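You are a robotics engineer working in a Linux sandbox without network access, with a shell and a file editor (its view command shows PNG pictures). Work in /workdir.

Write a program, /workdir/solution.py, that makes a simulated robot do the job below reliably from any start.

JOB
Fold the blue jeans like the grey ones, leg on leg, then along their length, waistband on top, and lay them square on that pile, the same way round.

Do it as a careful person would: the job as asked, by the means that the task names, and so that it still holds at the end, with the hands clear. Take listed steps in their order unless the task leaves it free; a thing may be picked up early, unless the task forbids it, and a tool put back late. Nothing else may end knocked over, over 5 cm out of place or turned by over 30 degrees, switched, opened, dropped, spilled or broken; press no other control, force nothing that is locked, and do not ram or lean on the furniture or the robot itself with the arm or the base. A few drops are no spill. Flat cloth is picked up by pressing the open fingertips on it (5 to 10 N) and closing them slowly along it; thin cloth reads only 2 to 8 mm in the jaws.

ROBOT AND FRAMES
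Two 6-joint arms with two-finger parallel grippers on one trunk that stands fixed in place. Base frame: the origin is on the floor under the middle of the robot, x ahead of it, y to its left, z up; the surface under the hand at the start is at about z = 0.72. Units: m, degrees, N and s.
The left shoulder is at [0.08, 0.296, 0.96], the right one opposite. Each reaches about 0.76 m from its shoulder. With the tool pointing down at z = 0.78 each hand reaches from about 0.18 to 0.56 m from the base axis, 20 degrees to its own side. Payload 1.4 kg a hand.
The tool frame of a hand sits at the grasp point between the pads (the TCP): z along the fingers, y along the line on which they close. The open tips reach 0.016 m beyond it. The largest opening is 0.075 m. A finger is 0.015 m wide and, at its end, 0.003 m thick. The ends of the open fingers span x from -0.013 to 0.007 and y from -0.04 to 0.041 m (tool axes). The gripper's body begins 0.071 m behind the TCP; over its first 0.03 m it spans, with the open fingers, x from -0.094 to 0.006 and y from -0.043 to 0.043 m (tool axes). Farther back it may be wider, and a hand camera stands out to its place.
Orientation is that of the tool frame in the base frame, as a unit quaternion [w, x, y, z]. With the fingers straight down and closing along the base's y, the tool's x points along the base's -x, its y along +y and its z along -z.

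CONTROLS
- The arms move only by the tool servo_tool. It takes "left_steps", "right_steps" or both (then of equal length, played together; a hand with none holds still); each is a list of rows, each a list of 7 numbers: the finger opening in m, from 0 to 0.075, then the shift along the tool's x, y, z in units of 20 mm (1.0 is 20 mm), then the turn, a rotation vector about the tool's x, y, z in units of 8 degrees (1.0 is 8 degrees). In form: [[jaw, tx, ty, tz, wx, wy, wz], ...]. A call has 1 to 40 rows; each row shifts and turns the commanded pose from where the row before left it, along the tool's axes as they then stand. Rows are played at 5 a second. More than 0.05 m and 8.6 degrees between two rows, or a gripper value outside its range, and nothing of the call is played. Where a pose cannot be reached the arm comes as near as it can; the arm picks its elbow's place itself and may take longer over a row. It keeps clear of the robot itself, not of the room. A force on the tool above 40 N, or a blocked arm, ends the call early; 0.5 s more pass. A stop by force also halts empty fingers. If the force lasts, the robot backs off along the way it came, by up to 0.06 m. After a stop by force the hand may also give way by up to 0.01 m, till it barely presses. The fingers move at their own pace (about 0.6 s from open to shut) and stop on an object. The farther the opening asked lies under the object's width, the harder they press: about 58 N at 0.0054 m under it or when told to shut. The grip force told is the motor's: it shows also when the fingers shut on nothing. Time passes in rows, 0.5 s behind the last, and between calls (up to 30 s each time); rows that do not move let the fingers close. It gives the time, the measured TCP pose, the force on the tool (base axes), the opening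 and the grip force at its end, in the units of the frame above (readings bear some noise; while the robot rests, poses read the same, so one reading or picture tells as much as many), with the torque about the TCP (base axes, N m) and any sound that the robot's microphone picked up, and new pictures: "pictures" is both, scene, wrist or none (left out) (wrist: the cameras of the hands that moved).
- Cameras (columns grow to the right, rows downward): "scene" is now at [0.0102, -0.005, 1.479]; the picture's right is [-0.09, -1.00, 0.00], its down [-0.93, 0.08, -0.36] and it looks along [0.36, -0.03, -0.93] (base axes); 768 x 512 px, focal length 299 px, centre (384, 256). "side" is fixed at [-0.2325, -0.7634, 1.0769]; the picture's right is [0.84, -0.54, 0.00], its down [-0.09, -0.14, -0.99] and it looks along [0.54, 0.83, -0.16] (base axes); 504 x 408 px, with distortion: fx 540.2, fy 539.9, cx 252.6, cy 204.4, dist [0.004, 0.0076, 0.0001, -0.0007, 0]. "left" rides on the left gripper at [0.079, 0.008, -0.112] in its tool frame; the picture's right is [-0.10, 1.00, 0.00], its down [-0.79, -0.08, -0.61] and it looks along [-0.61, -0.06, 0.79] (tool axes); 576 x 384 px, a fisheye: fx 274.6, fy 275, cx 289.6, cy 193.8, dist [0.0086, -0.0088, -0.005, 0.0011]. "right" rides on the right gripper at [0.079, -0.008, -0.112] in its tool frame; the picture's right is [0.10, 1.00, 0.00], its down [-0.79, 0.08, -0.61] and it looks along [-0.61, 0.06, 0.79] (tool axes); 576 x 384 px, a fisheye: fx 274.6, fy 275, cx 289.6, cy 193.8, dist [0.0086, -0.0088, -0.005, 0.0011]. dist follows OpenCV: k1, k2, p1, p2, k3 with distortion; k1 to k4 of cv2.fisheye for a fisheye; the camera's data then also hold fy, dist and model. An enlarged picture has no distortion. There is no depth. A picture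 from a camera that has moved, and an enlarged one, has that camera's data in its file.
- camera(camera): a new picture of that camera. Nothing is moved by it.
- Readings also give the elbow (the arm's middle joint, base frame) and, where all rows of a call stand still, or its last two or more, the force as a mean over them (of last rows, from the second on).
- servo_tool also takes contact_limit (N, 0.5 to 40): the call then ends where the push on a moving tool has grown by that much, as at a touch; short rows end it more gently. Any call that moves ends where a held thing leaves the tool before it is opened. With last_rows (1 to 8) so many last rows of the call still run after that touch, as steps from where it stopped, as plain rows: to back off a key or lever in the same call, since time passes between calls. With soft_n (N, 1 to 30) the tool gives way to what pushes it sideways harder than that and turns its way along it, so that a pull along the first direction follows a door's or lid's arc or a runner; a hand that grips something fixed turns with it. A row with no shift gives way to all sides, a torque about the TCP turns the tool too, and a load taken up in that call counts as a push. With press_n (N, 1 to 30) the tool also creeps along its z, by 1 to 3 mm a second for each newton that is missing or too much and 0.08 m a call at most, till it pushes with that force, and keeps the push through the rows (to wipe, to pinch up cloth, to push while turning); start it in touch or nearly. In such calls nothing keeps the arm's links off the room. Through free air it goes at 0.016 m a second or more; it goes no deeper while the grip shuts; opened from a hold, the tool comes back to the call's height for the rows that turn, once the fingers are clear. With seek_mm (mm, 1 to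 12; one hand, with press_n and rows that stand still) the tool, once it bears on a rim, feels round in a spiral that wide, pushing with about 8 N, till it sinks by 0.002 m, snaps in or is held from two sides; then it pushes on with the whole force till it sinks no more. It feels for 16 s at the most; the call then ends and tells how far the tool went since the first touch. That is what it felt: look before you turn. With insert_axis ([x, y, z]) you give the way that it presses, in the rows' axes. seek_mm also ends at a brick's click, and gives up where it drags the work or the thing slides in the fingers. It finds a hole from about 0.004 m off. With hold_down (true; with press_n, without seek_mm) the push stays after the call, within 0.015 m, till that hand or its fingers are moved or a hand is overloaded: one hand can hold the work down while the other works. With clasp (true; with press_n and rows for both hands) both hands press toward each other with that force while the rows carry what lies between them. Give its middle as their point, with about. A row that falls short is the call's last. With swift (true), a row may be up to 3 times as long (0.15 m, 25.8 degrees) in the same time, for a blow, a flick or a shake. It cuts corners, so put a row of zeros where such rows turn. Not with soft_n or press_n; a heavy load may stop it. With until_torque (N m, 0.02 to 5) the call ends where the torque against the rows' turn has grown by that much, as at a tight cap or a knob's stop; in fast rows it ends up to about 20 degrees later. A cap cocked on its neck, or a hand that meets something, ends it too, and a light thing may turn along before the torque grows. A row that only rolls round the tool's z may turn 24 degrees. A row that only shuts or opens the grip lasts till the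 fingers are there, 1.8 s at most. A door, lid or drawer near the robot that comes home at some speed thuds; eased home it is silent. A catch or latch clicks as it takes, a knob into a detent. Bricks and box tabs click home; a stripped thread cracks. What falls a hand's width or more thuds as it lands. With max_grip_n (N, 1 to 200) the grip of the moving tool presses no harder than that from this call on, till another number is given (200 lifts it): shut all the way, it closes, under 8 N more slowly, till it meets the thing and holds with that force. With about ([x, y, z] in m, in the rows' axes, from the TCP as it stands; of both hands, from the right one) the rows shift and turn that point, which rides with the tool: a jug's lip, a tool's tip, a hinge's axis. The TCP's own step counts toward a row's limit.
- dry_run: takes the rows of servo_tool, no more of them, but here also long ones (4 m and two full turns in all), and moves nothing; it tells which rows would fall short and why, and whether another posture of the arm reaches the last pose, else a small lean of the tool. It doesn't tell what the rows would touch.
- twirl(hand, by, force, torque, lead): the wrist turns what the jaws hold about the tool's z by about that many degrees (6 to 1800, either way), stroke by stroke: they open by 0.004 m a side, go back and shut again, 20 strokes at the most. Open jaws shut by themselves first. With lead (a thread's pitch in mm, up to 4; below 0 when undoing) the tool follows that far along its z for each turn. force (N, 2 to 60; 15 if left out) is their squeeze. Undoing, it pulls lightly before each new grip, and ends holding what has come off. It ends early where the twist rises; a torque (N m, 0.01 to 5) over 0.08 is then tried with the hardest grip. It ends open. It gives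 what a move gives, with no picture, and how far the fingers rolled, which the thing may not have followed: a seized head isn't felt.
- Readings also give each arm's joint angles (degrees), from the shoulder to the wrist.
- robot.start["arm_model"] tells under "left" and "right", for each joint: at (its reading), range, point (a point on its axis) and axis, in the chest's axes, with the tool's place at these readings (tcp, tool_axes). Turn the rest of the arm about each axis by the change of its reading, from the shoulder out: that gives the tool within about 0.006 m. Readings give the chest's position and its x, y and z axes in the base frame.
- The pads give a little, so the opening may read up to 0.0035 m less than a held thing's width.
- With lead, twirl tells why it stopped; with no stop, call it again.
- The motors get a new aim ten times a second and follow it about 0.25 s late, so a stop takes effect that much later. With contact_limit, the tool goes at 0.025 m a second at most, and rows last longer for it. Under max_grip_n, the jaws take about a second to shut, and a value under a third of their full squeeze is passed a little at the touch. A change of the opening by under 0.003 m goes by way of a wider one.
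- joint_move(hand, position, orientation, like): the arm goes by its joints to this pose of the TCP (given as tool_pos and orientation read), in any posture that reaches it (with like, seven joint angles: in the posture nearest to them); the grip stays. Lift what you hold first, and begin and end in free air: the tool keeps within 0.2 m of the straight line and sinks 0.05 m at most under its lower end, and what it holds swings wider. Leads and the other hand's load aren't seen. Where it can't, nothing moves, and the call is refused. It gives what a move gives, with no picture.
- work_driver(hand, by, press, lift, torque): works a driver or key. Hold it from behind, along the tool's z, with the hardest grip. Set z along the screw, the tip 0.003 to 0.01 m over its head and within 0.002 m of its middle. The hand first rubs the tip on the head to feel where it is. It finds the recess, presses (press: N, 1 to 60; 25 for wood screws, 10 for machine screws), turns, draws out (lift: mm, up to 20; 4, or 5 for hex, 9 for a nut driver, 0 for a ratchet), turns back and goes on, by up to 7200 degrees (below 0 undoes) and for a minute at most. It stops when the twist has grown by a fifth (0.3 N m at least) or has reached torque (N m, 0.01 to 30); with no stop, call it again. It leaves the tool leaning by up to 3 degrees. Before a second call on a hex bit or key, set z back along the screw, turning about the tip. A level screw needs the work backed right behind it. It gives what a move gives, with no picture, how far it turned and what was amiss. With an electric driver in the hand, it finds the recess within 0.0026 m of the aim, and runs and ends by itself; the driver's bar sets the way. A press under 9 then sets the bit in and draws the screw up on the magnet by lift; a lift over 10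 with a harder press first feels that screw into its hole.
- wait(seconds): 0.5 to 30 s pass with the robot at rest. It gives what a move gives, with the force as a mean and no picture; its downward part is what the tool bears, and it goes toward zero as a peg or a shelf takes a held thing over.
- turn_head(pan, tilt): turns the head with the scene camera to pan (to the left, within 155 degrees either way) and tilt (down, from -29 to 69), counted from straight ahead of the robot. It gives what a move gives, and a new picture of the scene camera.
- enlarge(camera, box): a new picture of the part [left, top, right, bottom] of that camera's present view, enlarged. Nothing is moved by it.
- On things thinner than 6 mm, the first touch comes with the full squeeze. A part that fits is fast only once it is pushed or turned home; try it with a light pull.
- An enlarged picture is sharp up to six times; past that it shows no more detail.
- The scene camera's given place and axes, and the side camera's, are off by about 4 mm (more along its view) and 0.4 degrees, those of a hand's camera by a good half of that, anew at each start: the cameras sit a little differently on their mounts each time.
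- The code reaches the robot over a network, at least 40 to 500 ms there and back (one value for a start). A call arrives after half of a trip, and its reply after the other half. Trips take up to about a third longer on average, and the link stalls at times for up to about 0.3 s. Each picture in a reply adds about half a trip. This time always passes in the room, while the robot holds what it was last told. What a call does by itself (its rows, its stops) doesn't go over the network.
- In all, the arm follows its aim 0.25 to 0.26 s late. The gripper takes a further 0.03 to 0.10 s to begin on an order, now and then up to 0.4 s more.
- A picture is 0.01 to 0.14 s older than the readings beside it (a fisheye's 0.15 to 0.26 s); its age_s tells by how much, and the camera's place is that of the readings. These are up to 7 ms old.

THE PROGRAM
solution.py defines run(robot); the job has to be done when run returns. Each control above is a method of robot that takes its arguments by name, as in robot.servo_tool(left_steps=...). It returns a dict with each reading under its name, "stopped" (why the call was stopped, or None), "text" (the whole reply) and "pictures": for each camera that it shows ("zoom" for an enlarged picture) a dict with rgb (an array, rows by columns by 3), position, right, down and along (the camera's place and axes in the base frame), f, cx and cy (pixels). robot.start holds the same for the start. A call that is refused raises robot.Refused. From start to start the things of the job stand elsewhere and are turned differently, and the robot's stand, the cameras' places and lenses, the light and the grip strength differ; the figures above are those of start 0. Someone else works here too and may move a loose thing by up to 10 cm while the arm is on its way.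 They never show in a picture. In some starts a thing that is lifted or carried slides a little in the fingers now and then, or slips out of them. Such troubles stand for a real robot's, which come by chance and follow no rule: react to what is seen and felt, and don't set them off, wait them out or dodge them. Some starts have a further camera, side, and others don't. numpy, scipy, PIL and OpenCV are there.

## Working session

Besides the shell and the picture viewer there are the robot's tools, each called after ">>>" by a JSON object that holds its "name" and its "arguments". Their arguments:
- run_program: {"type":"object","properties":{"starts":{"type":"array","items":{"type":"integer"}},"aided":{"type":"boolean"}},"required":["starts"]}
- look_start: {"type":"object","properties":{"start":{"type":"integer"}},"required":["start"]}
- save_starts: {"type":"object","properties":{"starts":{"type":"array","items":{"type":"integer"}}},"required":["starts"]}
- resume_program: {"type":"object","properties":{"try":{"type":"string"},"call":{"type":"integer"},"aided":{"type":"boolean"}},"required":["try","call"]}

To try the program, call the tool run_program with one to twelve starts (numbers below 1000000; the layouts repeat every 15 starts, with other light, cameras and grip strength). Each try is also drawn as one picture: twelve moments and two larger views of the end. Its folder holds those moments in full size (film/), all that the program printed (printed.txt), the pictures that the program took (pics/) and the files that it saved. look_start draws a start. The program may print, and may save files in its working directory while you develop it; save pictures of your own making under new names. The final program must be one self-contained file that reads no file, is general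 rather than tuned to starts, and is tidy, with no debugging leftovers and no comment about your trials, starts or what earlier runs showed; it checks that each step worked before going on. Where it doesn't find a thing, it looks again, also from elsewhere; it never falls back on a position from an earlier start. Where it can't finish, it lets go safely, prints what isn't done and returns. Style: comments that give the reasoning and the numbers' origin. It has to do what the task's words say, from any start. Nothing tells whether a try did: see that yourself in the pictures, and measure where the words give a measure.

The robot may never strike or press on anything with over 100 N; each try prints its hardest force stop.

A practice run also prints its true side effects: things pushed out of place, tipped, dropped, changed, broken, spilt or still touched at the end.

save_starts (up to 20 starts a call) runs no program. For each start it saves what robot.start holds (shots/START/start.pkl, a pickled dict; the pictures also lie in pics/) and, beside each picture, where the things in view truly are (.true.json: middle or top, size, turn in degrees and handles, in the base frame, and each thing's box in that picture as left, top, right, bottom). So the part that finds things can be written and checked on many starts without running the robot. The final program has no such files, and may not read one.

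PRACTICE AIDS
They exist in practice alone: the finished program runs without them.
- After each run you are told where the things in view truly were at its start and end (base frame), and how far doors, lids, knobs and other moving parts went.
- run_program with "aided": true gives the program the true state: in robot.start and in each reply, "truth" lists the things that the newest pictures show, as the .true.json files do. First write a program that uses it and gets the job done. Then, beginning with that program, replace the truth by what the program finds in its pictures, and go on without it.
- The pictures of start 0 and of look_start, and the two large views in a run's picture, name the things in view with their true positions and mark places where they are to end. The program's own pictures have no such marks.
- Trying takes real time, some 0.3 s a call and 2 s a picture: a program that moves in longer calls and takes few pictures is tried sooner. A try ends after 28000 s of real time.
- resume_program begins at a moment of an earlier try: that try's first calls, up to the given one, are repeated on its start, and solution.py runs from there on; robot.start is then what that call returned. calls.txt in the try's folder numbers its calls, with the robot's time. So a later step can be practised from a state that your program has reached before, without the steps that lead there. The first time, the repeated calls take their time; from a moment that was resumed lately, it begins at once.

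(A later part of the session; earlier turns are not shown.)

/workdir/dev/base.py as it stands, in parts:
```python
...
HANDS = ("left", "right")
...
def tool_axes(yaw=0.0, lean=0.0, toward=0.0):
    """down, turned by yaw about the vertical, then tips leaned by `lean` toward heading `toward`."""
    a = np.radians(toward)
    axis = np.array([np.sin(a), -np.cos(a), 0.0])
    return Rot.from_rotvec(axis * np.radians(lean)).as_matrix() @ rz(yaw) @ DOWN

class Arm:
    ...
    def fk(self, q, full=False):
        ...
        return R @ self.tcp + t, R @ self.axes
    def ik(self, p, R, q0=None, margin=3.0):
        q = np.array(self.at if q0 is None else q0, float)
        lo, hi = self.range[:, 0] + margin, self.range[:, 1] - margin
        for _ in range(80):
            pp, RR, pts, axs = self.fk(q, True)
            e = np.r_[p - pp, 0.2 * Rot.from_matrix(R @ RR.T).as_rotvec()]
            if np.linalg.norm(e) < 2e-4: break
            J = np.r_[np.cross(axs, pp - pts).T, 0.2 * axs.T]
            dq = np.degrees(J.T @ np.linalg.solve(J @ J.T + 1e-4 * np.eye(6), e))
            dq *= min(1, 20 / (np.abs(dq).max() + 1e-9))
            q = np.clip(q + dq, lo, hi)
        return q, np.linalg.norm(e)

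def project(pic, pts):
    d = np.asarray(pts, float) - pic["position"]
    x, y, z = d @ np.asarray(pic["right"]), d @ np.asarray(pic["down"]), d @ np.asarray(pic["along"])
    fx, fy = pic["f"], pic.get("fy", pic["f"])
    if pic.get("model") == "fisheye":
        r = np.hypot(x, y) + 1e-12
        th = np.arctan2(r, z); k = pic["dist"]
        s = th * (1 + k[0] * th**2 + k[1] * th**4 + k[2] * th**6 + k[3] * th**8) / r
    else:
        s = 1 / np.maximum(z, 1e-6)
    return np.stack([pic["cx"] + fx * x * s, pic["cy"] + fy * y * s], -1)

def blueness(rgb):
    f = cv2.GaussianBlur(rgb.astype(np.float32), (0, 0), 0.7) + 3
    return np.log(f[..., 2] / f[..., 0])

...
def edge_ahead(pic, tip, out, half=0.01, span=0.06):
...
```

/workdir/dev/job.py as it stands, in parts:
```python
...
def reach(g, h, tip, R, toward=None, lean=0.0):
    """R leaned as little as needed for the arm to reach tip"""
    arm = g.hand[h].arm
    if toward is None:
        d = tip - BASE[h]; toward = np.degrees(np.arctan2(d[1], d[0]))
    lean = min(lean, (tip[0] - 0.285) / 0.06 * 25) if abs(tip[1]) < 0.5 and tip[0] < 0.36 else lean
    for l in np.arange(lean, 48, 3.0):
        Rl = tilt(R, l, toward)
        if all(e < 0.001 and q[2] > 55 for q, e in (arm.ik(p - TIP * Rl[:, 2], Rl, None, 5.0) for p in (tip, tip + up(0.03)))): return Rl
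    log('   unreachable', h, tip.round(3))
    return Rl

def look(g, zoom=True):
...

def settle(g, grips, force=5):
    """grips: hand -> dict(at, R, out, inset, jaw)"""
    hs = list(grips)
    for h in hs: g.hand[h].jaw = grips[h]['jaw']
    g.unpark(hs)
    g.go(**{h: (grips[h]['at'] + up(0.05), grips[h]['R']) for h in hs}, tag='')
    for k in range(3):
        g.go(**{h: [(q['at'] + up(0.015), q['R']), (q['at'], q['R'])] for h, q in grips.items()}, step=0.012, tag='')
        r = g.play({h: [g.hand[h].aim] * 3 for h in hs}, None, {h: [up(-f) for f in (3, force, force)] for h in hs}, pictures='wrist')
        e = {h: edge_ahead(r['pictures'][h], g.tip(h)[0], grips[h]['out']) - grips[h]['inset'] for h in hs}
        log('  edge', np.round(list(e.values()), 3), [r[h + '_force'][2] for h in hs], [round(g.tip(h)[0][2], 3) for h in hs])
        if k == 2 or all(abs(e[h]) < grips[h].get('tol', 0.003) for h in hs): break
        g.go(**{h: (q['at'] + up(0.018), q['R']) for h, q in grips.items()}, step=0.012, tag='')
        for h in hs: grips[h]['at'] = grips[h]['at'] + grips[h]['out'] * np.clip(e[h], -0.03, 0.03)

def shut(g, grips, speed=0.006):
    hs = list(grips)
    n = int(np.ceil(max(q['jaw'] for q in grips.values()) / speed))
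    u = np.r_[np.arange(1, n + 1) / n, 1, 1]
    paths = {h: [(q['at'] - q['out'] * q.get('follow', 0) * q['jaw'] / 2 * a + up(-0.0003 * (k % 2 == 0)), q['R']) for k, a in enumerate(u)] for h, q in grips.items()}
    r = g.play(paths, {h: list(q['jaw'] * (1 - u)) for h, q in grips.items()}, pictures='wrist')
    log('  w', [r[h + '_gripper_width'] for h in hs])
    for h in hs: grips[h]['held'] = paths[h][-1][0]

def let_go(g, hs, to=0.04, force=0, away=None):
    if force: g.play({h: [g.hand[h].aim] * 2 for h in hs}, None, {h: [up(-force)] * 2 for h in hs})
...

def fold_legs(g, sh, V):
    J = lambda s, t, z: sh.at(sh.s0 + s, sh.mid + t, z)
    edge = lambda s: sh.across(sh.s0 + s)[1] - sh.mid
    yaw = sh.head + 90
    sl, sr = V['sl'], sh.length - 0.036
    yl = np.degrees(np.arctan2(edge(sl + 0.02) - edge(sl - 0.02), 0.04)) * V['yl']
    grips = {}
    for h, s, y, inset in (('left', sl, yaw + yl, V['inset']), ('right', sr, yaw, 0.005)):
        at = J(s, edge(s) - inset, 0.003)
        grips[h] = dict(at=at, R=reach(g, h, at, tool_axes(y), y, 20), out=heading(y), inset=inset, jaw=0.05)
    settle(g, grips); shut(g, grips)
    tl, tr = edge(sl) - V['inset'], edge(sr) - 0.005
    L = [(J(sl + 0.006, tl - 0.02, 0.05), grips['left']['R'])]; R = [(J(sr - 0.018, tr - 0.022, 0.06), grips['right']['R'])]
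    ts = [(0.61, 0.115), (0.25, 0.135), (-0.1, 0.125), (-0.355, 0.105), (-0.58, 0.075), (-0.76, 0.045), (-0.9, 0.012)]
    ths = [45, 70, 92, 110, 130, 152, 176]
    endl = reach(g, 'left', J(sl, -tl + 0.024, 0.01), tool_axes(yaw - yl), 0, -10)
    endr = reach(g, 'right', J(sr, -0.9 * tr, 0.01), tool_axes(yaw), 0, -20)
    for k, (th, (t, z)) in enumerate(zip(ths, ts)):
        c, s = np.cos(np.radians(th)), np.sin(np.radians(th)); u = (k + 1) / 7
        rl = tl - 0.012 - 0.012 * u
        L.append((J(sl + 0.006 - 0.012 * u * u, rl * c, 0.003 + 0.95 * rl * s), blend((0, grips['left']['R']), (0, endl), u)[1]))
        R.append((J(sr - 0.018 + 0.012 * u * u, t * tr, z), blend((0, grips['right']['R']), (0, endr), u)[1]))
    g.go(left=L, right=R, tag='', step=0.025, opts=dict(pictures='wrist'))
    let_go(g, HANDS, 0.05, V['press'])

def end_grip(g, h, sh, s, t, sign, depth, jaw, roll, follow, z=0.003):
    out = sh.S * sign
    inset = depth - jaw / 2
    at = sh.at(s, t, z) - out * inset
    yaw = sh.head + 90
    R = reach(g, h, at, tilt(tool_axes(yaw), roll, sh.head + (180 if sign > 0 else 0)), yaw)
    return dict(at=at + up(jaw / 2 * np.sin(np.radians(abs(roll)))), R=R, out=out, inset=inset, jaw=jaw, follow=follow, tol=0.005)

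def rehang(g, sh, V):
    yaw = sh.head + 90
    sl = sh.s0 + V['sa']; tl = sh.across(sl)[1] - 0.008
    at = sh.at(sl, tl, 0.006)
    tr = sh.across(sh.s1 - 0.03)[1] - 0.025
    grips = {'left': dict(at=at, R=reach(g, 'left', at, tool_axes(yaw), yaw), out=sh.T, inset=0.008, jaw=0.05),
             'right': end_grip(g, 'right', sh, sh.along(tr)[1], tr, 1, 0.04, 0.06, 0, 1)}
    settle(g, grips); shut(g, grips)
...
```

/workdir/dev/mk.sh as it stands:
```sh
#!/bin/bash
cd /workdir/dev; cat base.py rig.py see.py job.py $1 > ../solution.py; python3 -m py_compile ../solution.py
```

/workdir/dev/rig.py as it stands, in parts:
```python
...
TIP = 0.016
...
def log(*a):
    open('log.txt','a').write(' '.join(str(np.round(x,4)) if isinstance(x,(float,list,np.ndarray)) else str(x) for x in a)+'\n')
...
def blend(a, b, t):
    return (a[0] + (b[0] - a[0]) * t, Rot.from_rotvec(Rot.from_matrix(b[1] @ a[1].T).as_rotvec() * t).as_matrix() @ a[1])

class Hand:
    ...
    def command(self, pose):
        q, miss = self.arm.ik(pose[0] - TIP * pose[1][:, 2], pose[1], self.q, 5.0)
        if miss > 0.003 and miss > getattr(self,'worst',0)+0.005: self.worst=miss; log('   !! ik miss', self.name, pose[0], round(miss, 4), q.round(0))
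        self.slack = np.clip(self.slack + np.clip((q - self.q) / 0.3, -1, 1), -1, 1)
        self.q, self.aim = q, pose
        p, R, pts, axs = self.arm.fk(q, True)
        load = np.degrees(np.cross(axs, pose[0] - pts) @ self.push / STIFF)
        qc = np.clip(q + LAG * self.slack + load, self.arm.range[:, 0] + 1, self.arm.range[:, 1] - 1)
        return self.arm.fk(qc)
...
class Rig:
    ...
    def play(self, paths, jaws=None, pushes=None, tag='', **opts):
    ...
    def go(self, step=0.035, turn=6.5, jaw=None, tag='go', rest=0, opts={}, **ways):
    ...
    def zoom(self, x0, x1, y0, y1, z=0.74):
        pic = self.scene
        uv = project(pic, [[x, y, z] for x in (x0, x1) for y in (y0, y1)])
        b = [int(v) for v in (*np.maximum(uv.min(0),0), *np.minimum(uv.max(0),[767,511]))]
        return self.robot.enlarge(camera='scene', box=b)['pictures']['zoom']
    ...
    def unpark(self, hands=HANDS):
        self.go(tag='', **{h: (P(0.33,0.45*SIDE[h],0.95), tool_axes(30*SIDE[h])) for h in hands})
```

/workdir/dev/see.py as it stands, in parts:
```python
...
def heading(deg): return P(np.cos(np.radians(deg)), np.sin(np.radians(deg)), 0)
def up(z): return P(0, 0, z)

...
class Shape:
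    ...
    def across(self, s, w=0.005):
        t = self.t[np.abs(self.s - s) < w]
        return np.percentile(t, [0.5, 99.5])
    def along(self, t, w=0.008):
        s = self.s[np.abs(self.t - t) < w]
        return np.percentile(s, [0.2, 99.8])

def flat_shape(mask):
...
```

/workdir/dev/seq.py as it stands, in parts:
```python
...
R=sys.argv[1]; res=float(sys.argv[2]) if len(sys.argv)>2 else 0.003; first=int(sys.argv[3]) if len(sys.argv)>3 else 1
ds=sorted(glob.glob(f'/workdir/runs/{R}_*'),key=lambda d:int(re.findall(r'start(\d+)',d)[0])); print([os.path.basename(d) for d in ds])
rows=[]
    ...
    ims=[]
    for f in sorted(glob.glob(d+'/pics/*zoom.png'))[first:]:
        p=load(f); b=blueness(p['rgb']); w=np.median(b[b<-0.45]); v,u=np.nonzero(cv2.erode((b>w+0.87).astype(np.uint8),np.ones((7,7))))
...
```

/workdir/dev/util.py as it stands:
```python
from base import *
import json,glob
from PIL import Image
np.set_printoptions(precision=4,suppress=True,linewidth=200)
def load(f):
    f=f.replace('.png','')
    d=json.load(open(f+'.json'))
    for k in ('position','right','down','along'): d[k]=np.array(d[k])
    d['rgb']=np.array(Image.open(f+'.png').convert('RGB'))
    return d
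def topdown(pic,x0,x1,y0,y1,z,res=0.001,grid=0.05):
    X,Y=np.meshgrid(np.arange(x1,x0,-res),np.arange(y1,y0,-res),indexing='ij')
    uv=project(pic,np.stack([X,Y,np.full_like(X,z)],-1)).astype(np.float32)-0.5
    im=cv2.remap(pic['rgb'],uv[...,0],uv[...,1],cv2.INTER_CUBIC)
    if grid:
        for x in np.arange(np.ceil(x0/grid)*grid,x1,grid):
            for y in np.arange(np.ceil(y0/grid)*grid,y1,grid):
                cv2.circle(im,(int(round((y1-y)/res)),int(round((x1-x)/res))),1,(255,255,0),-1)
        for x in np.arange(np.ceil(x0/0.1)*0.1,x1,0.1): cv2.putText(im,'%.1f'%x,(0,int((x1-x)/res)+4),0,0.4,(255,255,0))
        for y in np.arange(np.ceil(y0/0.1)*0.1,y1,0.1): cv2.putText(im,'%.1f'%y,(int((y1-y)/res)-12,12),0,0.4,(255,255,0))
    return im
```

View /workdir/pics/m.png

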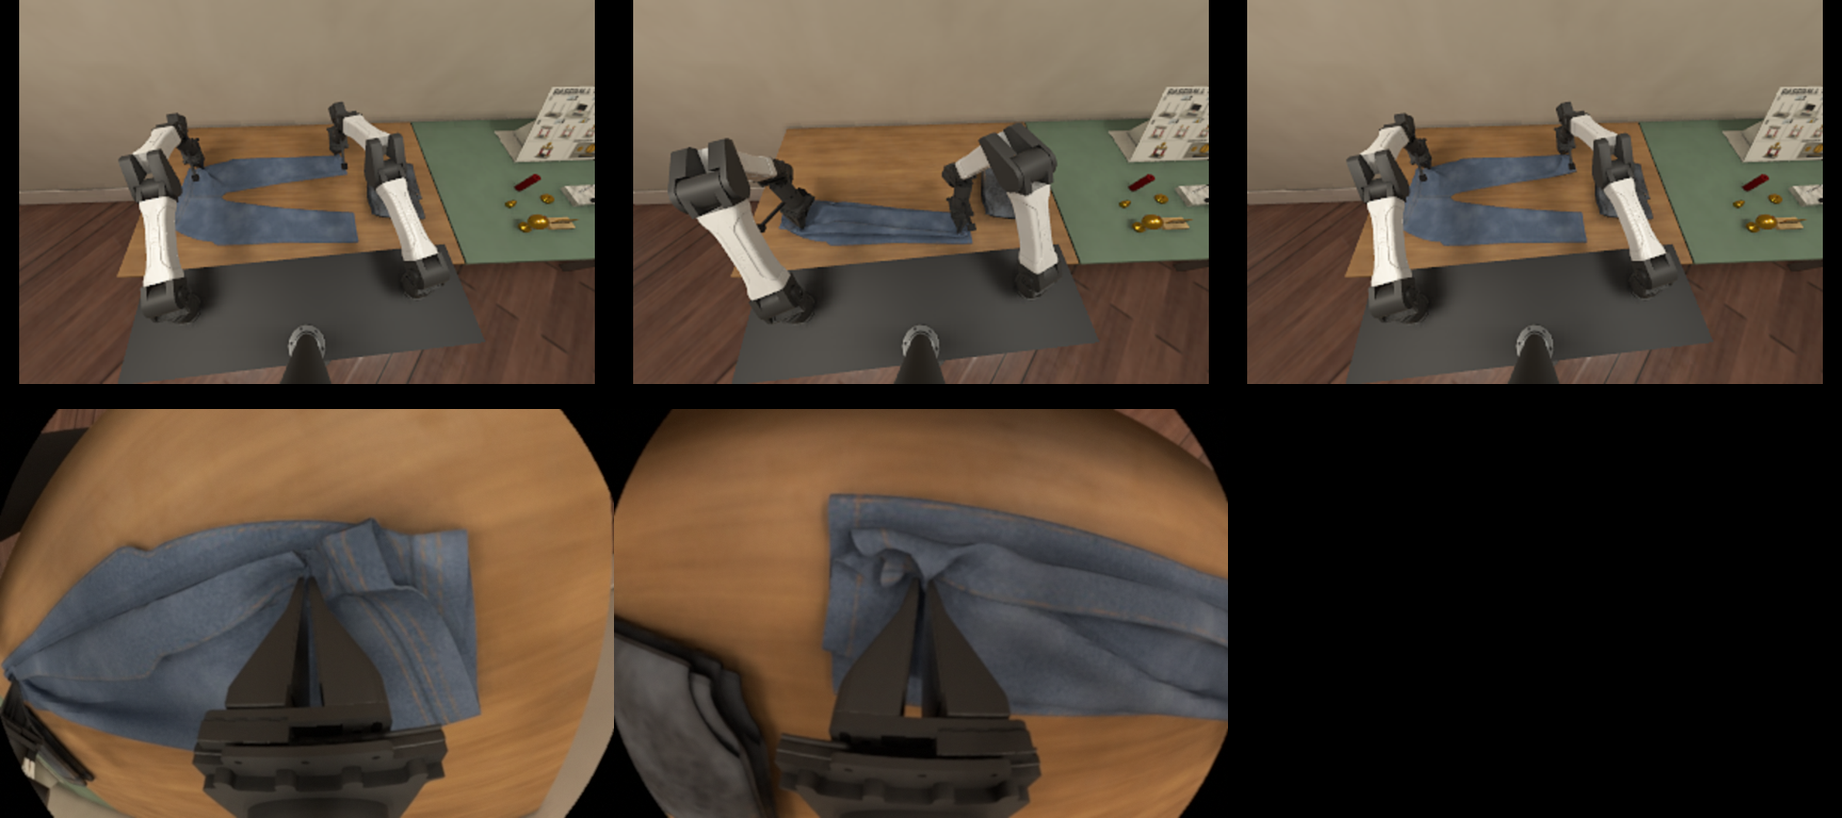

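```bash
cd /workdir/dev; python3 - <<'E'
s=open('base.py').read()
a=s.index("    def ik(self"); b=s.index("def project")
s=s[:a]+'''    def ik(self, p, R, q0=None, elbow=42.0):
        q = np.array(self.at if q0 is None else q0, float)
        lo, hi = self.range[:, 0] + 4, self.range[:, 1] - 4
        lo[2] = elbow
        q = np.clip(q, lo, hi); w = 0.03
        for _ in range(60):
            pp, RR, pts, axs = self.fk(q, True)
            e = np.r_[p - pp - TIP * RR[:, 2], w * Rot.from_matrix(R @ RR.T).as_rotvec()]
            J = np.r_[np.cross(axs, pp + TIP * RR[:, 2] - pts).T, w * axs.T]
            free = np.ones(6, bool)
            for _ in range(4):
                Jf = J * free
                dq = np.degrees(np.linalg.solve(Jf.T @ Jf + 1e-5 * np.eye(6), Jf.T @ e))
                stuck = ((q <= lo) & (dq < 0)) | ((q >= hi) & (dq > 0))
                if not stuck.any(): break
                free &= ~stuck
            q = np.clip(q + dq * min(1, 15 / (np.abs(dq).max() + 1e-9)), lo, hi)
            if np.abs(dq).max() < 0.01: break
        return q, np.linalg.norm(e[:3]), np.degrees(np.linalg.norm(e[3:]) / w)

'''+s[b:]
open('base.py','w').write(s)
s=open('rig.py').read()
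s=s.replace("q, miss = self.arm.ik(pose[0] - TIP * pose[1][:, 2], pose[1], self.q, 5.0)","q, miss, bent = self.arm.ik(pose[0], pose[1], self.q)")
s=s.replace("if miss > 0.003 and","if miss > 0.005 and")
open('rig.py','w').write(s)
s=open('job.py').read()
s=s.replace("if all(e < 0.001 and q[2] > 55 for q, e in (arm.ik(p - TIP * Rl[:, 2], Rl, None, 5.0) for p in (tip, tip + up(0.03)))): return Rl","if arm.ik(tip, Rl, None, 55)[2] < 1: return Rl")
s=s.replace("for l in np.arange(lean, 48, 3.0):","for l in np.r_[np.arange(lean, 44, 2.0), 44]:")
a=s.index("def settle"); b=s.index("def shut")
s=s[:a]+'''def settle(g, grips, force=5):
    hs = list(grips)
    for h in hs: g.hand[h].jaw = grips[h]['jaw']; grips[h]['plan'] = grips[h]['at'].copy()
    g.unpark(hs)
    g.go(**{h: (grips[h]['at'] + up(0.05), grips[h]['R']) for h in hs}, tag='')
    for k in range(4):
        paths = {h: [(q['at'] + up(z), q['R']) for z in (0.025, 0.014, 0.006, 0, 0, 0, 0)] for h, q in grips.items()}
        r = g.play(paths, None, {h: [up(-f) for f in (0, 0, 0, 0, 3, force, force)] for h in hs}, pictures='wrist')
        ok = True
        for h, q in grips.items():
            tip = g.tip(h)[0]
            e = edge_ahead(r['pictures'][h], tip, q['out']) - q['inset']
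            l = edge_ahead(r['pictures'][h], tip + q['side'] * q['gap'] - q['out'] * 0.02, q['side'], 0.005, 0.05) if 'side' in q else 0.0
            log('  settle', h[0], 'edge %.3f side %.3f' % (e, l), 'F', r[h + '_force'], 'err', ((tip - q['at']) * 1000).round(0), 'z %.3f' % tip[2], 'lean %.0f' % np.degrees(np.arccos(-g.tip(h)[1][2, 2])))
            q['fix'] = q['out'] * np.clip(e, -0.03, 0.03) + q.get('side', 0) * np.clip(l, -0.03, 0.03)
            q['seen'] = tip + q['fix'] - q['plan']; q['seen'][2] = 0
            if abs(e) < q.get('tol', 0.003) and abs(l) < 0.007: q['fix'] *= 0
            else: ok = False
        if ok or k == 3: break
        g.go(**{h: (q['at'] + up(0.02), q['R']) for h, q in grips.items()}, step=0.012, tag='')
        for h, q in grips.items():
            q['at'] = q['at'] + q['fix']
            if 'pose' in q: q['R'] = q['pose'](q['at'])

'''+s[b:]
a=s.index("def fold_legs"); b=s.index("def end_grip")
s=s[:a]+'''def fold_legs(g, sh, V):
    edge = lambda s: sh.across(sh.s0 + s)[1] - sh.mid
    yaw = sh.head + 90
    S = {'left': V['sl'], 'right': sh.length - 0.036}
    yl = np.degrees(np.arctan2(edge(V['sl'] + 0.02) - edge(V['sl'] - 0.02), 0.04))
    grips = {}
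    for h, y, inset, sign in (('left', yaw + yl, V['inset'], -1), ('right', yaw, V['insr'], 1)):
        at = sh.at(sh.s0 + S[h], sh.mid + edge(S[h]) - inset, 0.003)
        pose = lambda p, h=h, y=y: reach(g, h, p, tool_axes(y), y, 20)
        grips[h] = dict(at=at, R=pose(at), pose=pose, out=heading(y), inset=inset, jaw=V['jaw'], side=sh.S * sign, gap=V['sl'] if h == 'left' else 0.036)
    grips['left']['side'] = -sh.S
    q = grips['left']; q['gap'] = V['sl'] - 0.02 * np.sin(np.radians(yl)) * -1 * 0
    settle(g, grips); shut(g, grips)
    off = {h: grips[h]['seen'].copy() for h in HANDS}
    log('  off', off['left'], off['right'])
    J = lambda h, ds, t, z: sh.at(sh.s0 + S[h] + ds, sh.mid + t, z) + off[h]
    T = {h: edge(S[h]) - grips[h]['inset'] for h in HANDS}
    land = {'left': T['left'] - V['dl'], 'right': T['right'] - V['dr']}
    end = {h: reach(g, h, J(h, 0, -land[h], 0.01), tool_axes(y), 0, V['lean']) for h, y in (('left', yaw - yl * V['yend']), ('right', yaw))}
    Rm = lambda h, u: blend((0, grips[h]['R']), (0, end[h]), u)[1]
    sk = V['slack']
    L = [(J('left', 0.004, T['left'] - 0.02, 0.05), Rm('left', 0))]; R = [(J('right', -0.018 - sk, T['right'] - 0.022, 0.06), Rm('right', 0))]
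    ts = [(0.61, 0.115), (0.25, 0.135), (-0.1, 0.125), (-0.355, 0.105), (-0.58, 0.075), (-0.76, 0.045)]
    for k, (th, (t, z)) in enumerate(zip([45, 70, 92, 110, 130, 152], ts)):
        c, s = np.cos(np.radians(th)), np.sin(np.radians(th)); u = (k + 1) / 6
        rl = T['left'] - 0.012 - (V['dl'] - 0.012) * u
        L.append((J('left', 0.004, rl * c, 0.003 + 0.95 * rl * s), Rm('left', u)))
        R.append((J('right', -0.018 - sk, t * T['right'], z), Rm('right', u)))
    r = g.go(left=L, right=R, tag='', step=0.025, rest=2, opts=dict(pictures='wrist'))
    log('  w', [r[h + '_gripper_width'] for h in HANDS])
    goal = {}
    for h in HANDS:
        tip = g.tip(h)[0]; spot = J(h, 0, -edge(S[h]), 0.004)
        e = edge_ahead(r['pictures'][h], spot, -sh.T, 0.008, 0.04)
        sd = grips[h]['side']
        l = edge_ahead(r['pictures'][h], spot + sd * grips[h]['gap'] + sh.T * (0.035 if h == 'left' else 0.012), sd, 0.004, 0.04)
        log('  land', h[0], 'edge %.3f side %.3f' % (e, l))
        goal[h] = J(h, 0 if h == 'left' else -V['endslack'], -land[h], V['z']) - sh.T * np.clip(e, -0.025, 0.025)
    g.go(**{h: (goal[h], end[h]) for h in HANDS}, tag='down', step=0.015, rest=1, opts=dict(pictures='wrist'))
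    if V['press']: g.play({h: [g.hand[h].aim] * 2 for h in HANDS}, None, {h: [up(-V['press'])] * 2 for h in HANDS})
    n = V['nudge']
    paths = {h: [(goal[h] - sh.T * a + up(z), end[h]) for a, z in ((0.0005, 0), (0.001, 0), (0.0015, 0), (n * 0.4 + 0.002, 0), (n * 0.8 + 0.002, 0.003), (n, 0.015), (n, 0.04), (n, 0.07))] for h in HANDS}
    g.play(paths, {h: [V['open'] / 2] + [V['open']] * 7 for h in HANDS}, {h: [up(-V['press'])] * 3 + [up(0)] * 5 for h in HANDS}, pictures='wrist')

'''+s[b:]
open('job.py','w').write(s)
E
cat > exp12.py <<'E'
KEY={299.4:0,389.9:1,339.0:3,286.1:4,315.2:5,391.1:6,321.4:7,393.7:8,315.8:9,352.1:10,369.4:11,383.8:12,311.7:13,368.5:14}
def run(robot):
    g=Rig(robot)
    k=KEY[round(robot.start['pictures']['scene']['f'],1)]
    V=dict(sl=0.085,inset=0.005,insr=0.003,jaw=0.05,dl=0.03,dr=0.02,lean=-10,yend=1,slack=0,endslack=0.008,z=0.012,press=0,nudge=0,open=0.05)
    V.update({0:{},1:dict(nudge=0.03),3:dict(press=4),4:dict(lean=20),5:dict(z=0.03),6:dict(sl=0.105),8:dict(lean=25,sl=0.1),9:dict(slack=0.02,endslack=0.03),10:dict(nudge=0.03,open=0.02),11:dict(press=4,open=0.075,sl=0.1),12:dict(sl=0.105,slack=0.02,nudge=0.03),13:dict(yend=-1,sl=0.095)}[k])
    robot.turn_head(pan=-5,tilt=60)
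    v=look(g,False); sh=flat_shape(v.blue)
    fold_legs(g,sh,V)
    look(g)
E
./mk.sh exp12.py; rm -f log.txt; python3 fake.py 0 11; grep -v settle log.txt
```

```text
start 0 time 39 calls 19
start 11 time 41 calls 20
  w [0.005 0.005]
  off [0.089  0.1327 0.    ] [ 0.0886 -0.0095  0.    ]
  w [0.005 0.005]
  land l edge -0.040 side -0.040
  land r edge 0.040 side -0.008
down   t=32.7 L [0.422 0.435 0.725] err [ 6.  4. -7.] [ 1. -1. -1.] F [ 0.1  0.2 -0.3] w 0.005 
down   t=32.7 R [ 0.284 -0.291  0.734] err [ 3. -1.  2.] [ 0. -2.  1.] F [-0.6  0.4 -0.6] w 0.005 
   unreachable left [0.735 0.36  0.723]
   unreachable right [ 0.731 -0.361  0.723]
   unreachable left [0.765 0.387 0.723]
   unreachable right [ 0.76  -0.393  0.723]
  w [0.005 0.005]
  off [0.0899 0.1234 0.    ] [ 0.0865 -0.1265  0.    ]
  w [0.005 0.005]
  land l edge -0.040 side 0.040
  land r edge -0.009 side 0.040
down   t=33.3 L [0.49  0.43  0.724] err [ 4.  5. -8.] [ 1. -1. -1.] F [-0.4 -0.1 -0.6] w 0.005 
down   t=33.3 R [ 0.38  -0.398  0.721] err [ -8.  -3. -11.] [-0.  1.  1.] F [-0.2 -0.1  0. ] w 0.005 
```

```bash
cd /workdir/dev; python3 - <<'E'
s=open('job.py').read()
s=s.replace("tip + q['side'] * q['gap'] - q['out'] * 0.02, q['side'], 0.005, 0.05)","tip + q['probe'], q['side'], 0.005, 0.05)")
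s=s.replace("""    grips['left']['side'] = -sh.S
    q = grips['left']; q['gap'] = V['sl'] - 0.02 * np.sin(np.radians(yl)) * -1 * 0
""","""        t = sh.mid + edge(0.02 if h == 'left' else sh.length - 0.02) - 0.025
        grips[h]['probe'] = sh.at(sh.along(t)[sign > 0], t, 0.003) - at
""")
open('job.py','w').write(s)
E
./mk.sh exp12.py; python3 fake.py 0
```

```text
Traceback (most recent call last):
  File "/workdir/dev/fake.py", line 29, in <module>
    f=Fake(int(k),M); M.run(f); print('start',k,'time',round(f.t),'calls',f.n)
                      ~~~~~^^^
  File "/workdir/solution.py", line 465, in run
    fold_legs(g,sh,V)
    ~~~~~~~~~^^^^^^^^
  File "/workdir/solution.py", line 360, in fold_legs
    grips[h]['probe'] = sh.at(sh.along(t)[sign > 0], t, 0.003) - at
                        ~~~~~^^^^^^^^^^^^^^^^^^^^^^^^^^^^^^^^^
  File "/workdir/solution.py", line 234, in at
    def at(self, s, t, z=0.0): return s * self.S + t * self.T + up(TABLE + z)
                                      ~~^~~~~~~~
ValueError: operands could not be broadcast together with shapes (0,2) (3,) 
```

>>> {"name": "run_program", "arguments": {"starts": [0,1,3,4,5,6,8,9,10,11,12,13], "aided": true}}

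```text
start 0: the program crashed; ended at 6 s after 3 calls; force stops 0; side effects: none; picture: runs/016_start0/film.png
truly, at the start (base frame, m): blue jeans middle [0.417, 0.023, 0.724]
truly, at the end (base frame, m): blue jeans middle [0.417, 0.023, 0.724]; folded grey jeans middle [0.358, -0.507, 0.76], turned -88.0 degrees; folded grey jeans middle [0.366, -0.505, 0.733], turned -91.0 degrees; gold baseball topper middle [0.191, -0.952, 0.763], turned 45.0 degrees
Traceback (most recent call last):
  File "solution.py", line 465, in run
    fold_legs(g,sh,V)
    ~~~~~~~~~^^^^^^^^
  File "solution.py", line 360, in fold_legs
    grips[h]['probe'] = sh.at(sh.along(t)[sign > 0], t, 0.003) - at
                        ~~~~~^^^^^^^^^^^^^^^^^^^^^^^^^^^^^^^^^
  File "solution.py", line 234, in at
    def at(self, s, t, z=0.0): return s * self.S + t * self.T + up(TABLE + z)
                                      ~~^~~~~~~~
ValueError: operands could not be broadcast together with shapes (0,2) (3,)

start 1: the program crashed; ended at 6 s after 3 calls; force stops 0; side effects: none; picture: runs/016_start1/film.png
truly, at the start (base frame, m): blue jeans middle [0.417, 0.023, 0.724]
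truly, at the end (base frame, m): blue jeans middle [0.417, 0.023, 0.724]; folded grey jeans middle [0.349, -0.503, 0.76], turned -76.0 degrees; folded grey jeans middle [0.357, -0.5, 0.733], turned -79.0 degrees; gold baseball topper middle [0.191, -0.952, 0.763], turned 45.0 degrees
Traceback (most recent call last):
  File "solution.py", line 465, in run
    fold_legs(g,sh,V)
    ~~~~~~~~~^^^^^^^^
  File "solution.py", line 360, in fold_legs
    grips[h]['probe'] = sh.at(sh.along(t)[sign > 0], t, 0.003) - at
                        ~~~~~^^^^^^^^^^^^^^^^^^^^^^^^^^^^^^^^^
  File "solution.py", line 234, in at
    def at(self, s, t, z=0.0): return s * self.S + t * self.T + up(TABLE + z)
                                      ~~^~~~~~~~
ValueError: operands could not be broadcast together with shapes (0,2) (3,)

start 3: the program crashed; ended at 6 s after 3 calls; force stops 0; side effects: none; picture: runs/016_start3/film.png
truly, at the start (base frame, m): blue jeans middle [0.487, 0.023, 0.724]
truly, at the end (base frame, m): blue jeans middle [0.487, 0.023, 0.724]; folded grey jeans middle [0.408, -0.523, 0.76], turned -92.0 degrees; folded grey jeans middle [0.416, -0.522, 0.733], turned -95.0 degrees
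Traceback (most recent call last):
  File "solution.py", line 465, in run
    fold_legs(g,sh,V)
    ~~~~~~~~~^^^^^^^^
  File "solution.py", line 360, in fold_legs
    grips[h]['probe'] = sh.at(sh.along(t)[sign > 0], t, 0.003) - at
                        ~~~~~^^^^^^^^^^^^^^^^^^^^^^^^^^^^^^^^^
  File "solution.py", line 234, in at
    def at(self, s, t, z=0.0): return s * self.S + t * self.T + up(TABLE + z)
                                      ~~^~~~~~~~
ValueError: operands could not be broadcast together with shapes (0,2) (3,)

start 4: the program crashed; ended at 6 s after 3 calls; force stops 0; side effects: none; picture: runs/016_start4/film.png
truly, at the start (base frame, m): blue jeans middle [0.452, 0.129, 0.724]; folded grey jeans middle [0.423, -0.393, 0.76], turned -100.0 degrees; folded grey jeans middle [0.432, -0.394, 0.733], turned -102.0 degrees
truly, at the end (base frame, m): blue jeans middle [0.452, 0.129, 0.724]; gold baseball topper middle [0.226, -0.846, 0.763], turned 45.0 degrees; gold acorn nut middle [0.322, -0.842, 0.74], turned 45.0 degrees; folded grey jeans middle [0.423, -0.393, 0.76], turned -100.0 degrees
Traceback (most recent call last):
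  File "solution.py", line 465, in run
    fold_legs(g,sh,V)
    ~~~~~~~~~^^^^^^^^
  File "solution.py", line 360, in fold_legs
    grips[h]['probe'] = sh.at(sh.along(t)[sign > 0], t, 0.003) - at
                        ~~~~~^^^^^^^^^^^^^^^^^^^^^^^^^^^^^^^^^
  File "solution.py", line 234, in at
    def at(self, s, t, z=0.0): return s * self.S + t * self.T + up(TABLE + z)
                                      ~~^~~~~~~~
ValueError: operands could not be broadcast together with shapes (0,2) (3,)

start 5: the program crashed; ended at 5 s after 3 calls; force stops 0; side effects: none; picture: runs/016_start5/film.png
truly, at the start (base frame, m): blue jeans middle [0.417, -0.048, 0.724]
truly, at the end (base frame, m): blue jeans middle [0.417, -0.048, 0.724]; folded grey jeans middle [0.375, -0.574, 0.76], turned -112.0 degrees; folded grey jeans middle [0.383, -0.576, 0.733], turned -115.0 degrees
Traceback (most recent call last):
  File "solution.py", line 465, in run
    fold_legs(g,sh,V)
    ~~~~~~~~~^^^^^^^^
  File "solution.py", line 360, in fold_legs
    grips[h]['probe'] = sh.at(sh.along(t)[sign > 0], t, 0.003) - at
                        ~~~~~^^^^^^^^^^^^^^^^^^^^^^^^^^^^^^^^^
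  File "solution.py", line 234, in at
    def at(self, s, t, z=0.0): return s * self.S + t * self.T + up(TABLE + z)
                                      ~~^~~~~~~~
ValueError: operands could not be broadcast together with shapes (0,2) (3,)

start 6: the program crashed; ended at 6 s after 3 calls; force stops 0; side effects: none; picture: runs/016_start6/film.png
truly, at the start (base frame, m): blue jeans middle [0.452, -0.012, 0.724]; folded grey jeans middle [0.413, -0.549, 0.76], turned -87.0 degrees; folded grey jeans middle [0.421, -0.548, 0.733], turned -89.0 degrees
truly, at the end (base frame, m): blue jeans middle [0.452, -0.012, 0.724]; folded grey jeans middle [0.413, -0.549, 0.76], turned -87.0 degrees; folded grey jeans middle [0.421, -0.548, 0.733], turned -89.0 degrees
Traceback (most recent call last):
  File "solution.py", line 465, in run
    fold_legs(g,sh,V)
    ~~~~~~~~~^^^^^^^^
  File "solution.py", line 360, in fold_legs
    grips[h]['probe'] = sh.at(sh.along(t)[sign > 0], t, 0.003) - at
                        ~~~~~^^^^^^^^^^^^^^^^^^^^^^^^^^^^^^^^^
  File "solution.py", line 234, in at
    def at(self, s, t, z=0.0): return s * self.S + t * self.T + up(TABLE + z)
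                                      ~~^~~~~~~~
ValueError: operands could not be broadcast together with shapes (0,2) (3,)

start 8: the program crashed; ended at 7 s after 3 calls; force stops 0; side effects: none; picture: runs/016_start8/film.png
truly, at the start (base frame, m): blue jeans middle [0.523, 0.059, 0.724]; folded grey jeans middle [0.506, -0.446, 0.76], turned -105.0 degrees
truly, at the end (base frame, m): blue jeans middle [0.523, 0.059, 0.724]; gold baseball topper middle [0.297, -0.917, 0.763], turned 45.0 degrees
Traceback (most recent call last):
  File "solution.py", line 465, in run
    fold_legs(g,sh,V)
    ~~~~~~~~~^^^^^^^^
  File "solution.py", line 360, in fold_legs
    grips[h]['probe'] = sh.at(sh.along(t)[sign > 0], t, 0.003) - at
                        ~~~~~^^^^^^^^^^^^^^^^^^^^^^^^^^^^^^^^^
  File "solution.py", line 234, in at
    def at(self, s, t, z=0.0): return s * self.S + t * self.T + up(TABLE + z)
                                      ~~^~~~~~~~
ValueError: operands could not be broadcast together with shapes (0,2) (3,)

start 9: the program crashed; ended at 6 s after 3 calls; force stops 0; side effects: none; picture: runs/016_start9/film.png
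truly, at the start (base frame, m): blue jeans middle [0.452, -0.012, 0.724]
truly, at the end (base frame, m): blue jeans middle [0.452, -0.012, 0.724]; folded grey jeans middle [0.381, -0.554, 0.76], turned -91.0 degrees; folded grey jeans middle [0.389, -0.553, 0.733], turned -94.0 degrees
Traceback (most recent call last):
  File "solution.py", line 465, in run
    fold_legs(g,sh,V)
    ~~~~~~~~~^^^^^^^^
  File "solution.py", line 360, in fold_legs
    grips[h]['probe'] = sh.at(sh.along(t)[sign > 0], t, 0.003) - at
                        ~~~~~^^^^^^^^^^^^^^^^^^^^^^^^^^^^^^^^^
  File "solution.py", line 234, in at
    def at(self, s, t, z=0.0): return s * self.S + t * self.T + up(TABLE + z)
                                      ~~^~~~~~~~
ValueError: operands could not be broadcast together with shapes (0,2) (3,)

start 10: the program crashed; ended at 6 s after 3 calls; force stops 0; side effects: none; picture: runs/016_start10/film.png
truly, at the start (base frame, m): blue jeans middle [0.417, 0.023, 0.724]
truly, at the end (base frame, m): blue jeans middle [0.417, 0.023, 0.724]; folded grey jeans middle [0.405, -0.505, 0.76], turned -108.0 degrees; folded grey jeans middle [0.413, -0.507, 0.733], turned -110.0 degrees; gold baseball topper middle [0.191, -0.952, 0.763], turned 45.0 degrees
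Traceback (most recent call last):
  File "solution.py", line 465, in run
    fold_legs(g,sh,V)
    ~~~~~~~~~^^^^^^^^
  File "solution.py", line 360, in fold_legs
    grips[h]['probe'] = sh.at(sh.along(t)[sign > 0], t, 0.003) - at
                        ~~~~~^^^^^^^^^^^^^^^^^^^^^^^^^^^^^^^^^
  File "solution.py", line 234, in at
    def at(self, s, t, z=0.0): return s * self.S + t * self.T + up(TABLE + z)
                                      ~~^~~~~~~~
ValueError: operands could not be broadcast together with shapes (0,2) (3,)

start 11: the program crashed; ended at 6 s after 3 calls; force stops 0; side effects: none; picture: runs/016_start11/film.png
truly, at the start (base frame, m): blue jeans middle [0.487, 0.023, 0.724]
truly, at the end (base frame, m): blue jeans middle [0.487, 0.023, 0.724]; folded grey jeans middle [0.466, -0.465, 0.76], turned -111.0 degrees
Traceback (most recent call last):
  File "solution.py", line 465, in run
    fold_legs(g,sh,V)
    ~~~~~~~~~^^^^^^^^
  File "solution.py", line 360, in fold_legs
    grips[h]['probe'] = sh.at(sh.along(t)[sign > 0], t, 0.003) - at
                        ~~~~~^^^^^^^^^^^^^^^^^^^^^^^^^^^^^^^^^
  File "solution.py", line 234, in at
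    def at(self, s, t, z=0.0): return s * self.S + t * self.T + up(TABLE + z)
                                      ~~^~~~~~~~
ValueError: operands could not be broadcast together with shapes (0,2) (3,)

start 12: the program crashed; ended at 7 s after 3 calls; force stops 0; side effects: none; picture: runs/016_start12/film.png
truly, at the start (base frame, m): blue jeans middle [0.417, 0.023, 0.724]
truly, at the end (base frame, m): blue jeans middle [0.417, 0.023, 0.724]; folded grey jeans middle [0.393, -0.493, 0.76], turned -94.0 degrees; folded grey jeans middle [0.401, -0.493, 0.733], turned -97.0 degrees; gold baseball topper middle [0.191, -0.952, 0.763], turned 45.0 degrees
Traceback (most recent call last):
  File "solution.py", line 465, in run
    fold_legs(g,sh,V)
    ~~~~~~~~~^^^^^^^^
  File "solution.py", line 360, in fold_legs
    grips[h]['probe'] = sh.at(sh.along(t)[sign > 0], t, 0.003) - at
                        ~~~~~^^^^^^^^^^^^^^^^^^^^^^^^^^^^^^^^^
  File "solution.py", line 234, in at
    def at(self, s, t, z=0.0): return s * self.S + t * self.T + up(TABLE + z)
                                      ~~^~~~~~~~
ValueError: operands could not be broadcast together with shapes (0,2) (3,)

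start 13: the program crashed; ended at 7 s after 3 calls; force stops 0; side effects: none; picture: runs/016_start13/film.png
truly, at the start (base frame, m): blue jeans middle [0.417, 0.023, 0.724]; folded grey jeans middle [0.382, -0.49, 0.76], turned -81.0 degrees; folded grey jeans middle [0.39, -0.488, 0.733], turned -83.0 degrees
truly, at the end (base frame, m): blue jeans middle [0.417, 0.023, 0.724]; folded grey jeans middle [0.382, -0.49, 0.76], turned -81.0 degrees; folded grey jeans middle [0.39, -0.488, 0.733], turned -83.0 degrees
Traceback (most recent call last):
  File "solution.py", line 465, in run
    fold_legs(g,sh,V)
    ~~~~~~~~~^^^^^^^^
  File "solution.py", line 360, in fold_legs
    grips[h]['probe'] = sh.at(sh.along(t)[sign > 0], t, 0.003) - at
                        ~~~~~^^^^^^^^^^^^^^^^^^^^^^^^^^^^^^^^^
  File "solution.py", line 234, in at
    def at(self, s, t, z=0.0): return s * self.S + t * self.T + up(TABLE + z)
                                      ~~^~~~~~~~
ValueError: operands could not be broadcast together with shapes (0,2) (3,)
```

```bash
cd /workdir/dev; cat > grid.py <<'E'
# grid.py run idx cols res [halfx] : the idx-th zoom of each start, top-down, centred on the blue
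from util import *
import sys,re,os
R=sys.argv[1]; idx=int(sys.argv[2]); cols=int(sys.argv[3]); res=float(sys.argv[4]); hx=float(sys.argv[5]) if len(sys.argv)>5 else 0.15; hy=float(sys.argv[6]) if len(sys.argv)>6 else 0.39
z=float(sys.argv[7]) if len(sys.argv)>7 else 0.73
ds=sorted(glob.glob(f'/workdir/runs/{R}_*'),key=lambda d:int(re.findall(r'start(\d+)',d)[0]))
ims=[]
for d in ds:
    fs=sorted(glob.glob(d+'/pics/*zoom.png'))
    if not -len(fs)<=idx<len(fs): continue
    p=load(fs[idx]); b=blueness(p['rgb']); w=np.median(b[b<-0.45]); v,u=np.nonzero(cv2.erode((b>w+0.87).astype(np.uint8),np.ones((7,7))))
    r=p['along']+np.outer((u-p['cx'])/p['f'],p['right'])+np.outer((v-p['cy'])/p['f'],p['down'])
    q=p['position']+r*((z-p['position'][2])/r[:,2:]); c=np.percentile(q,[0.5,99.5],axis=0).mean(0)
    a=topdown(p,c[0]-hx,c[0]+hx,c[1]-hy,c[1]+hy,z,res,grid=0)[:int(2*hx/res)-1,:int(2*hy/res)-1]
    a=np.clip(a*(125/np.median(a[a>0])),0,255).astype(np.uint8); cv2.putText(a,re.findall(r'start(\d+)',d)[0],(a.shape[1]-75,22),0,0.6,(255,255,255),2); ims.append(np.pad(a,((0,2),(0,2),(0,0))))
while len(ims)%cols: ims.append(ims[0]*0)
Image.fromarray(np.vstack([np.hstack(ims[i:i+cols]) for i in range(0,len(ims),cols)])).save('/workdir/pics/m.png')
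E
python3 grid.py 016 -1 3 0.00135; for s in 0 1 3 4 5 6 8 9 10 11 12 13; do echo "== $s"; grep -v down ../runs/016_start$s/log.txt | sed 's/F \[.*\] err/err/' | cut -c1-110| tr -s ' ' | tr '\n' '|'; echo; done
```

```text
== 0

== 1

== 3

== 4

== 5

== 6

== 8

== 9

== 10

== 11

== 12

== 13
Traceback (most recent call last):
  File "/workdir/dev/grid.py", line 17, in <module>
    Image.fromarray(np.vstack([np.hstack(ims[i:i+cols]) for i in range(0,len(ims),cols)])).save('/workdir/pics/m.png')
                    ~~~~~~~~~^^^^^^^^^^^^^^^^^^^^^^^^^^^^^^^^^^^^^^^^^^^^^^^^^^^^^^^^^^^^
ValueError: need at least one array to concatenate
grep: ../runs/016_start0/log.txt: No such file or directory
grep: ../runs/016_start1/log.txt: No such file or directory
grep: ../runs/016_start3/log.txt: No such file or directory
grep: ../runs/016_start4/log.txt: No such file or directory
grep: ../runs/016_start5/log.txt: No such file or directory
grep: ../runs/016_start6/log.txt: No such file or directory
grep: ../runs/016_start8/log.txt: No such file or directory
grep: ../runs/016_start9/log.txt: No such file or directory
grep: ../runs/016_start10/log.txt: No such file or directory
grep: ../runs/016_start11/log.txt: No such file or directory
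grep: ../runs/016_start12/log.txt: No such file or directory
grep: ../runs/016_start13/log.txt: No such file or directory
```

View /workdir/pics/m.png

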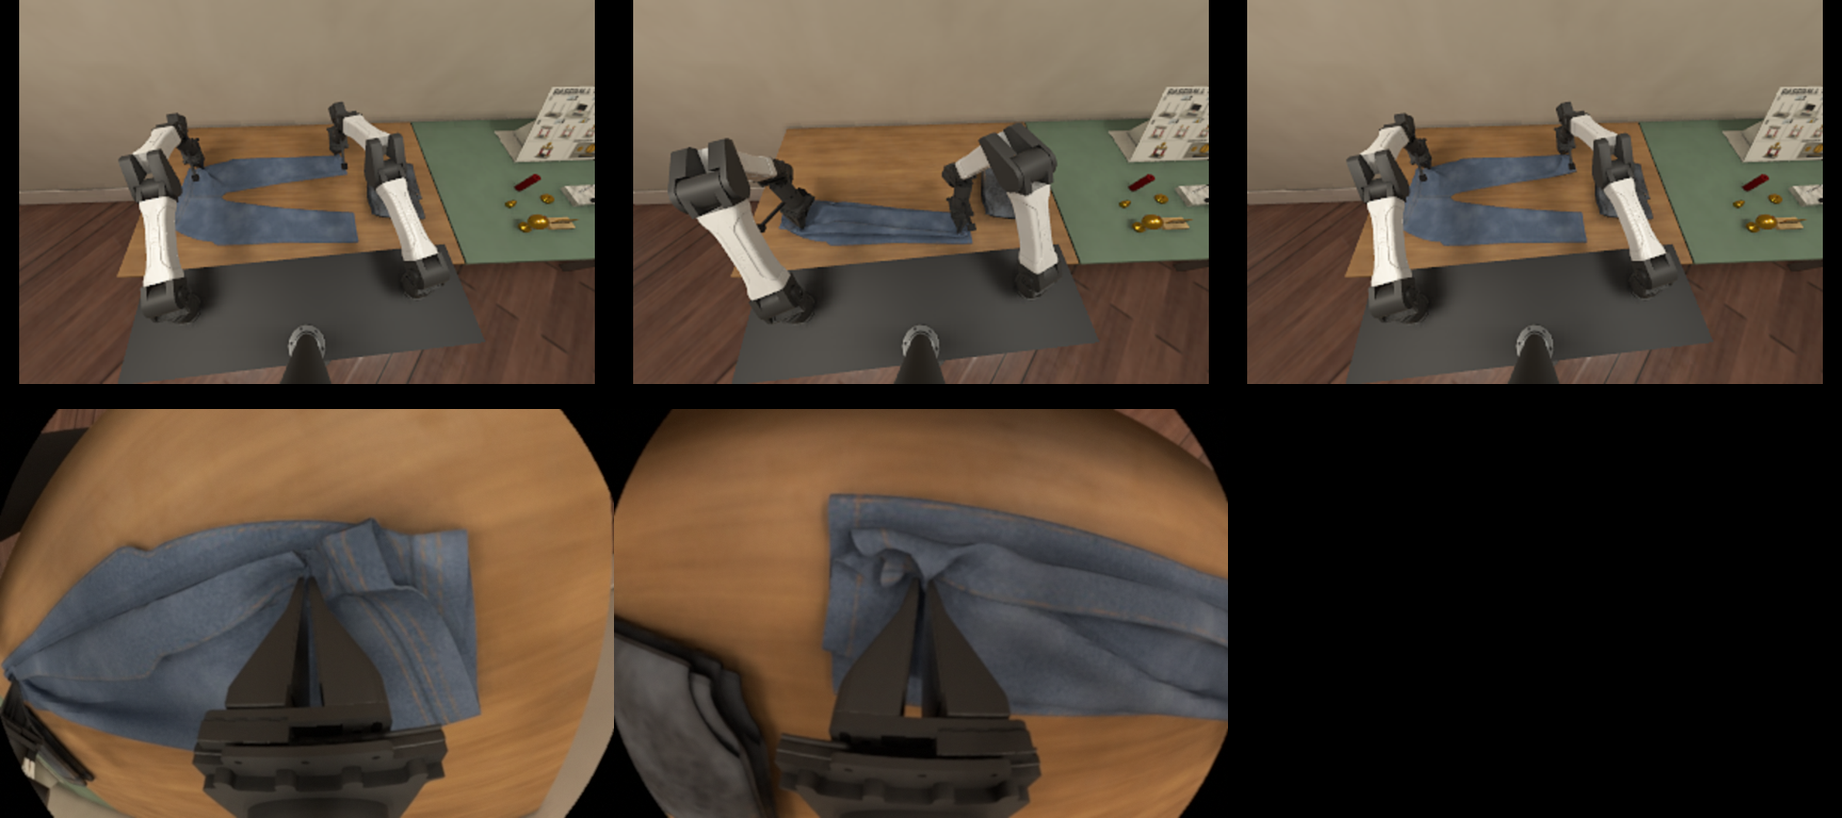

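```bash
cd /workdir/dev; sed -i 's/sh.along(t)\[sign > 0\]/sh.along(t)[int(sign > 0)]/' job.py; ./mk.sh exp12.py; python3 fake.py 0 5 13 2>&1 | tail -4
```

```text
  b = np.nanmedian(b, 1)
start 0 time 39 calls 19
start 5 time 38 calls 19
start 13 time 38 calls 19
```

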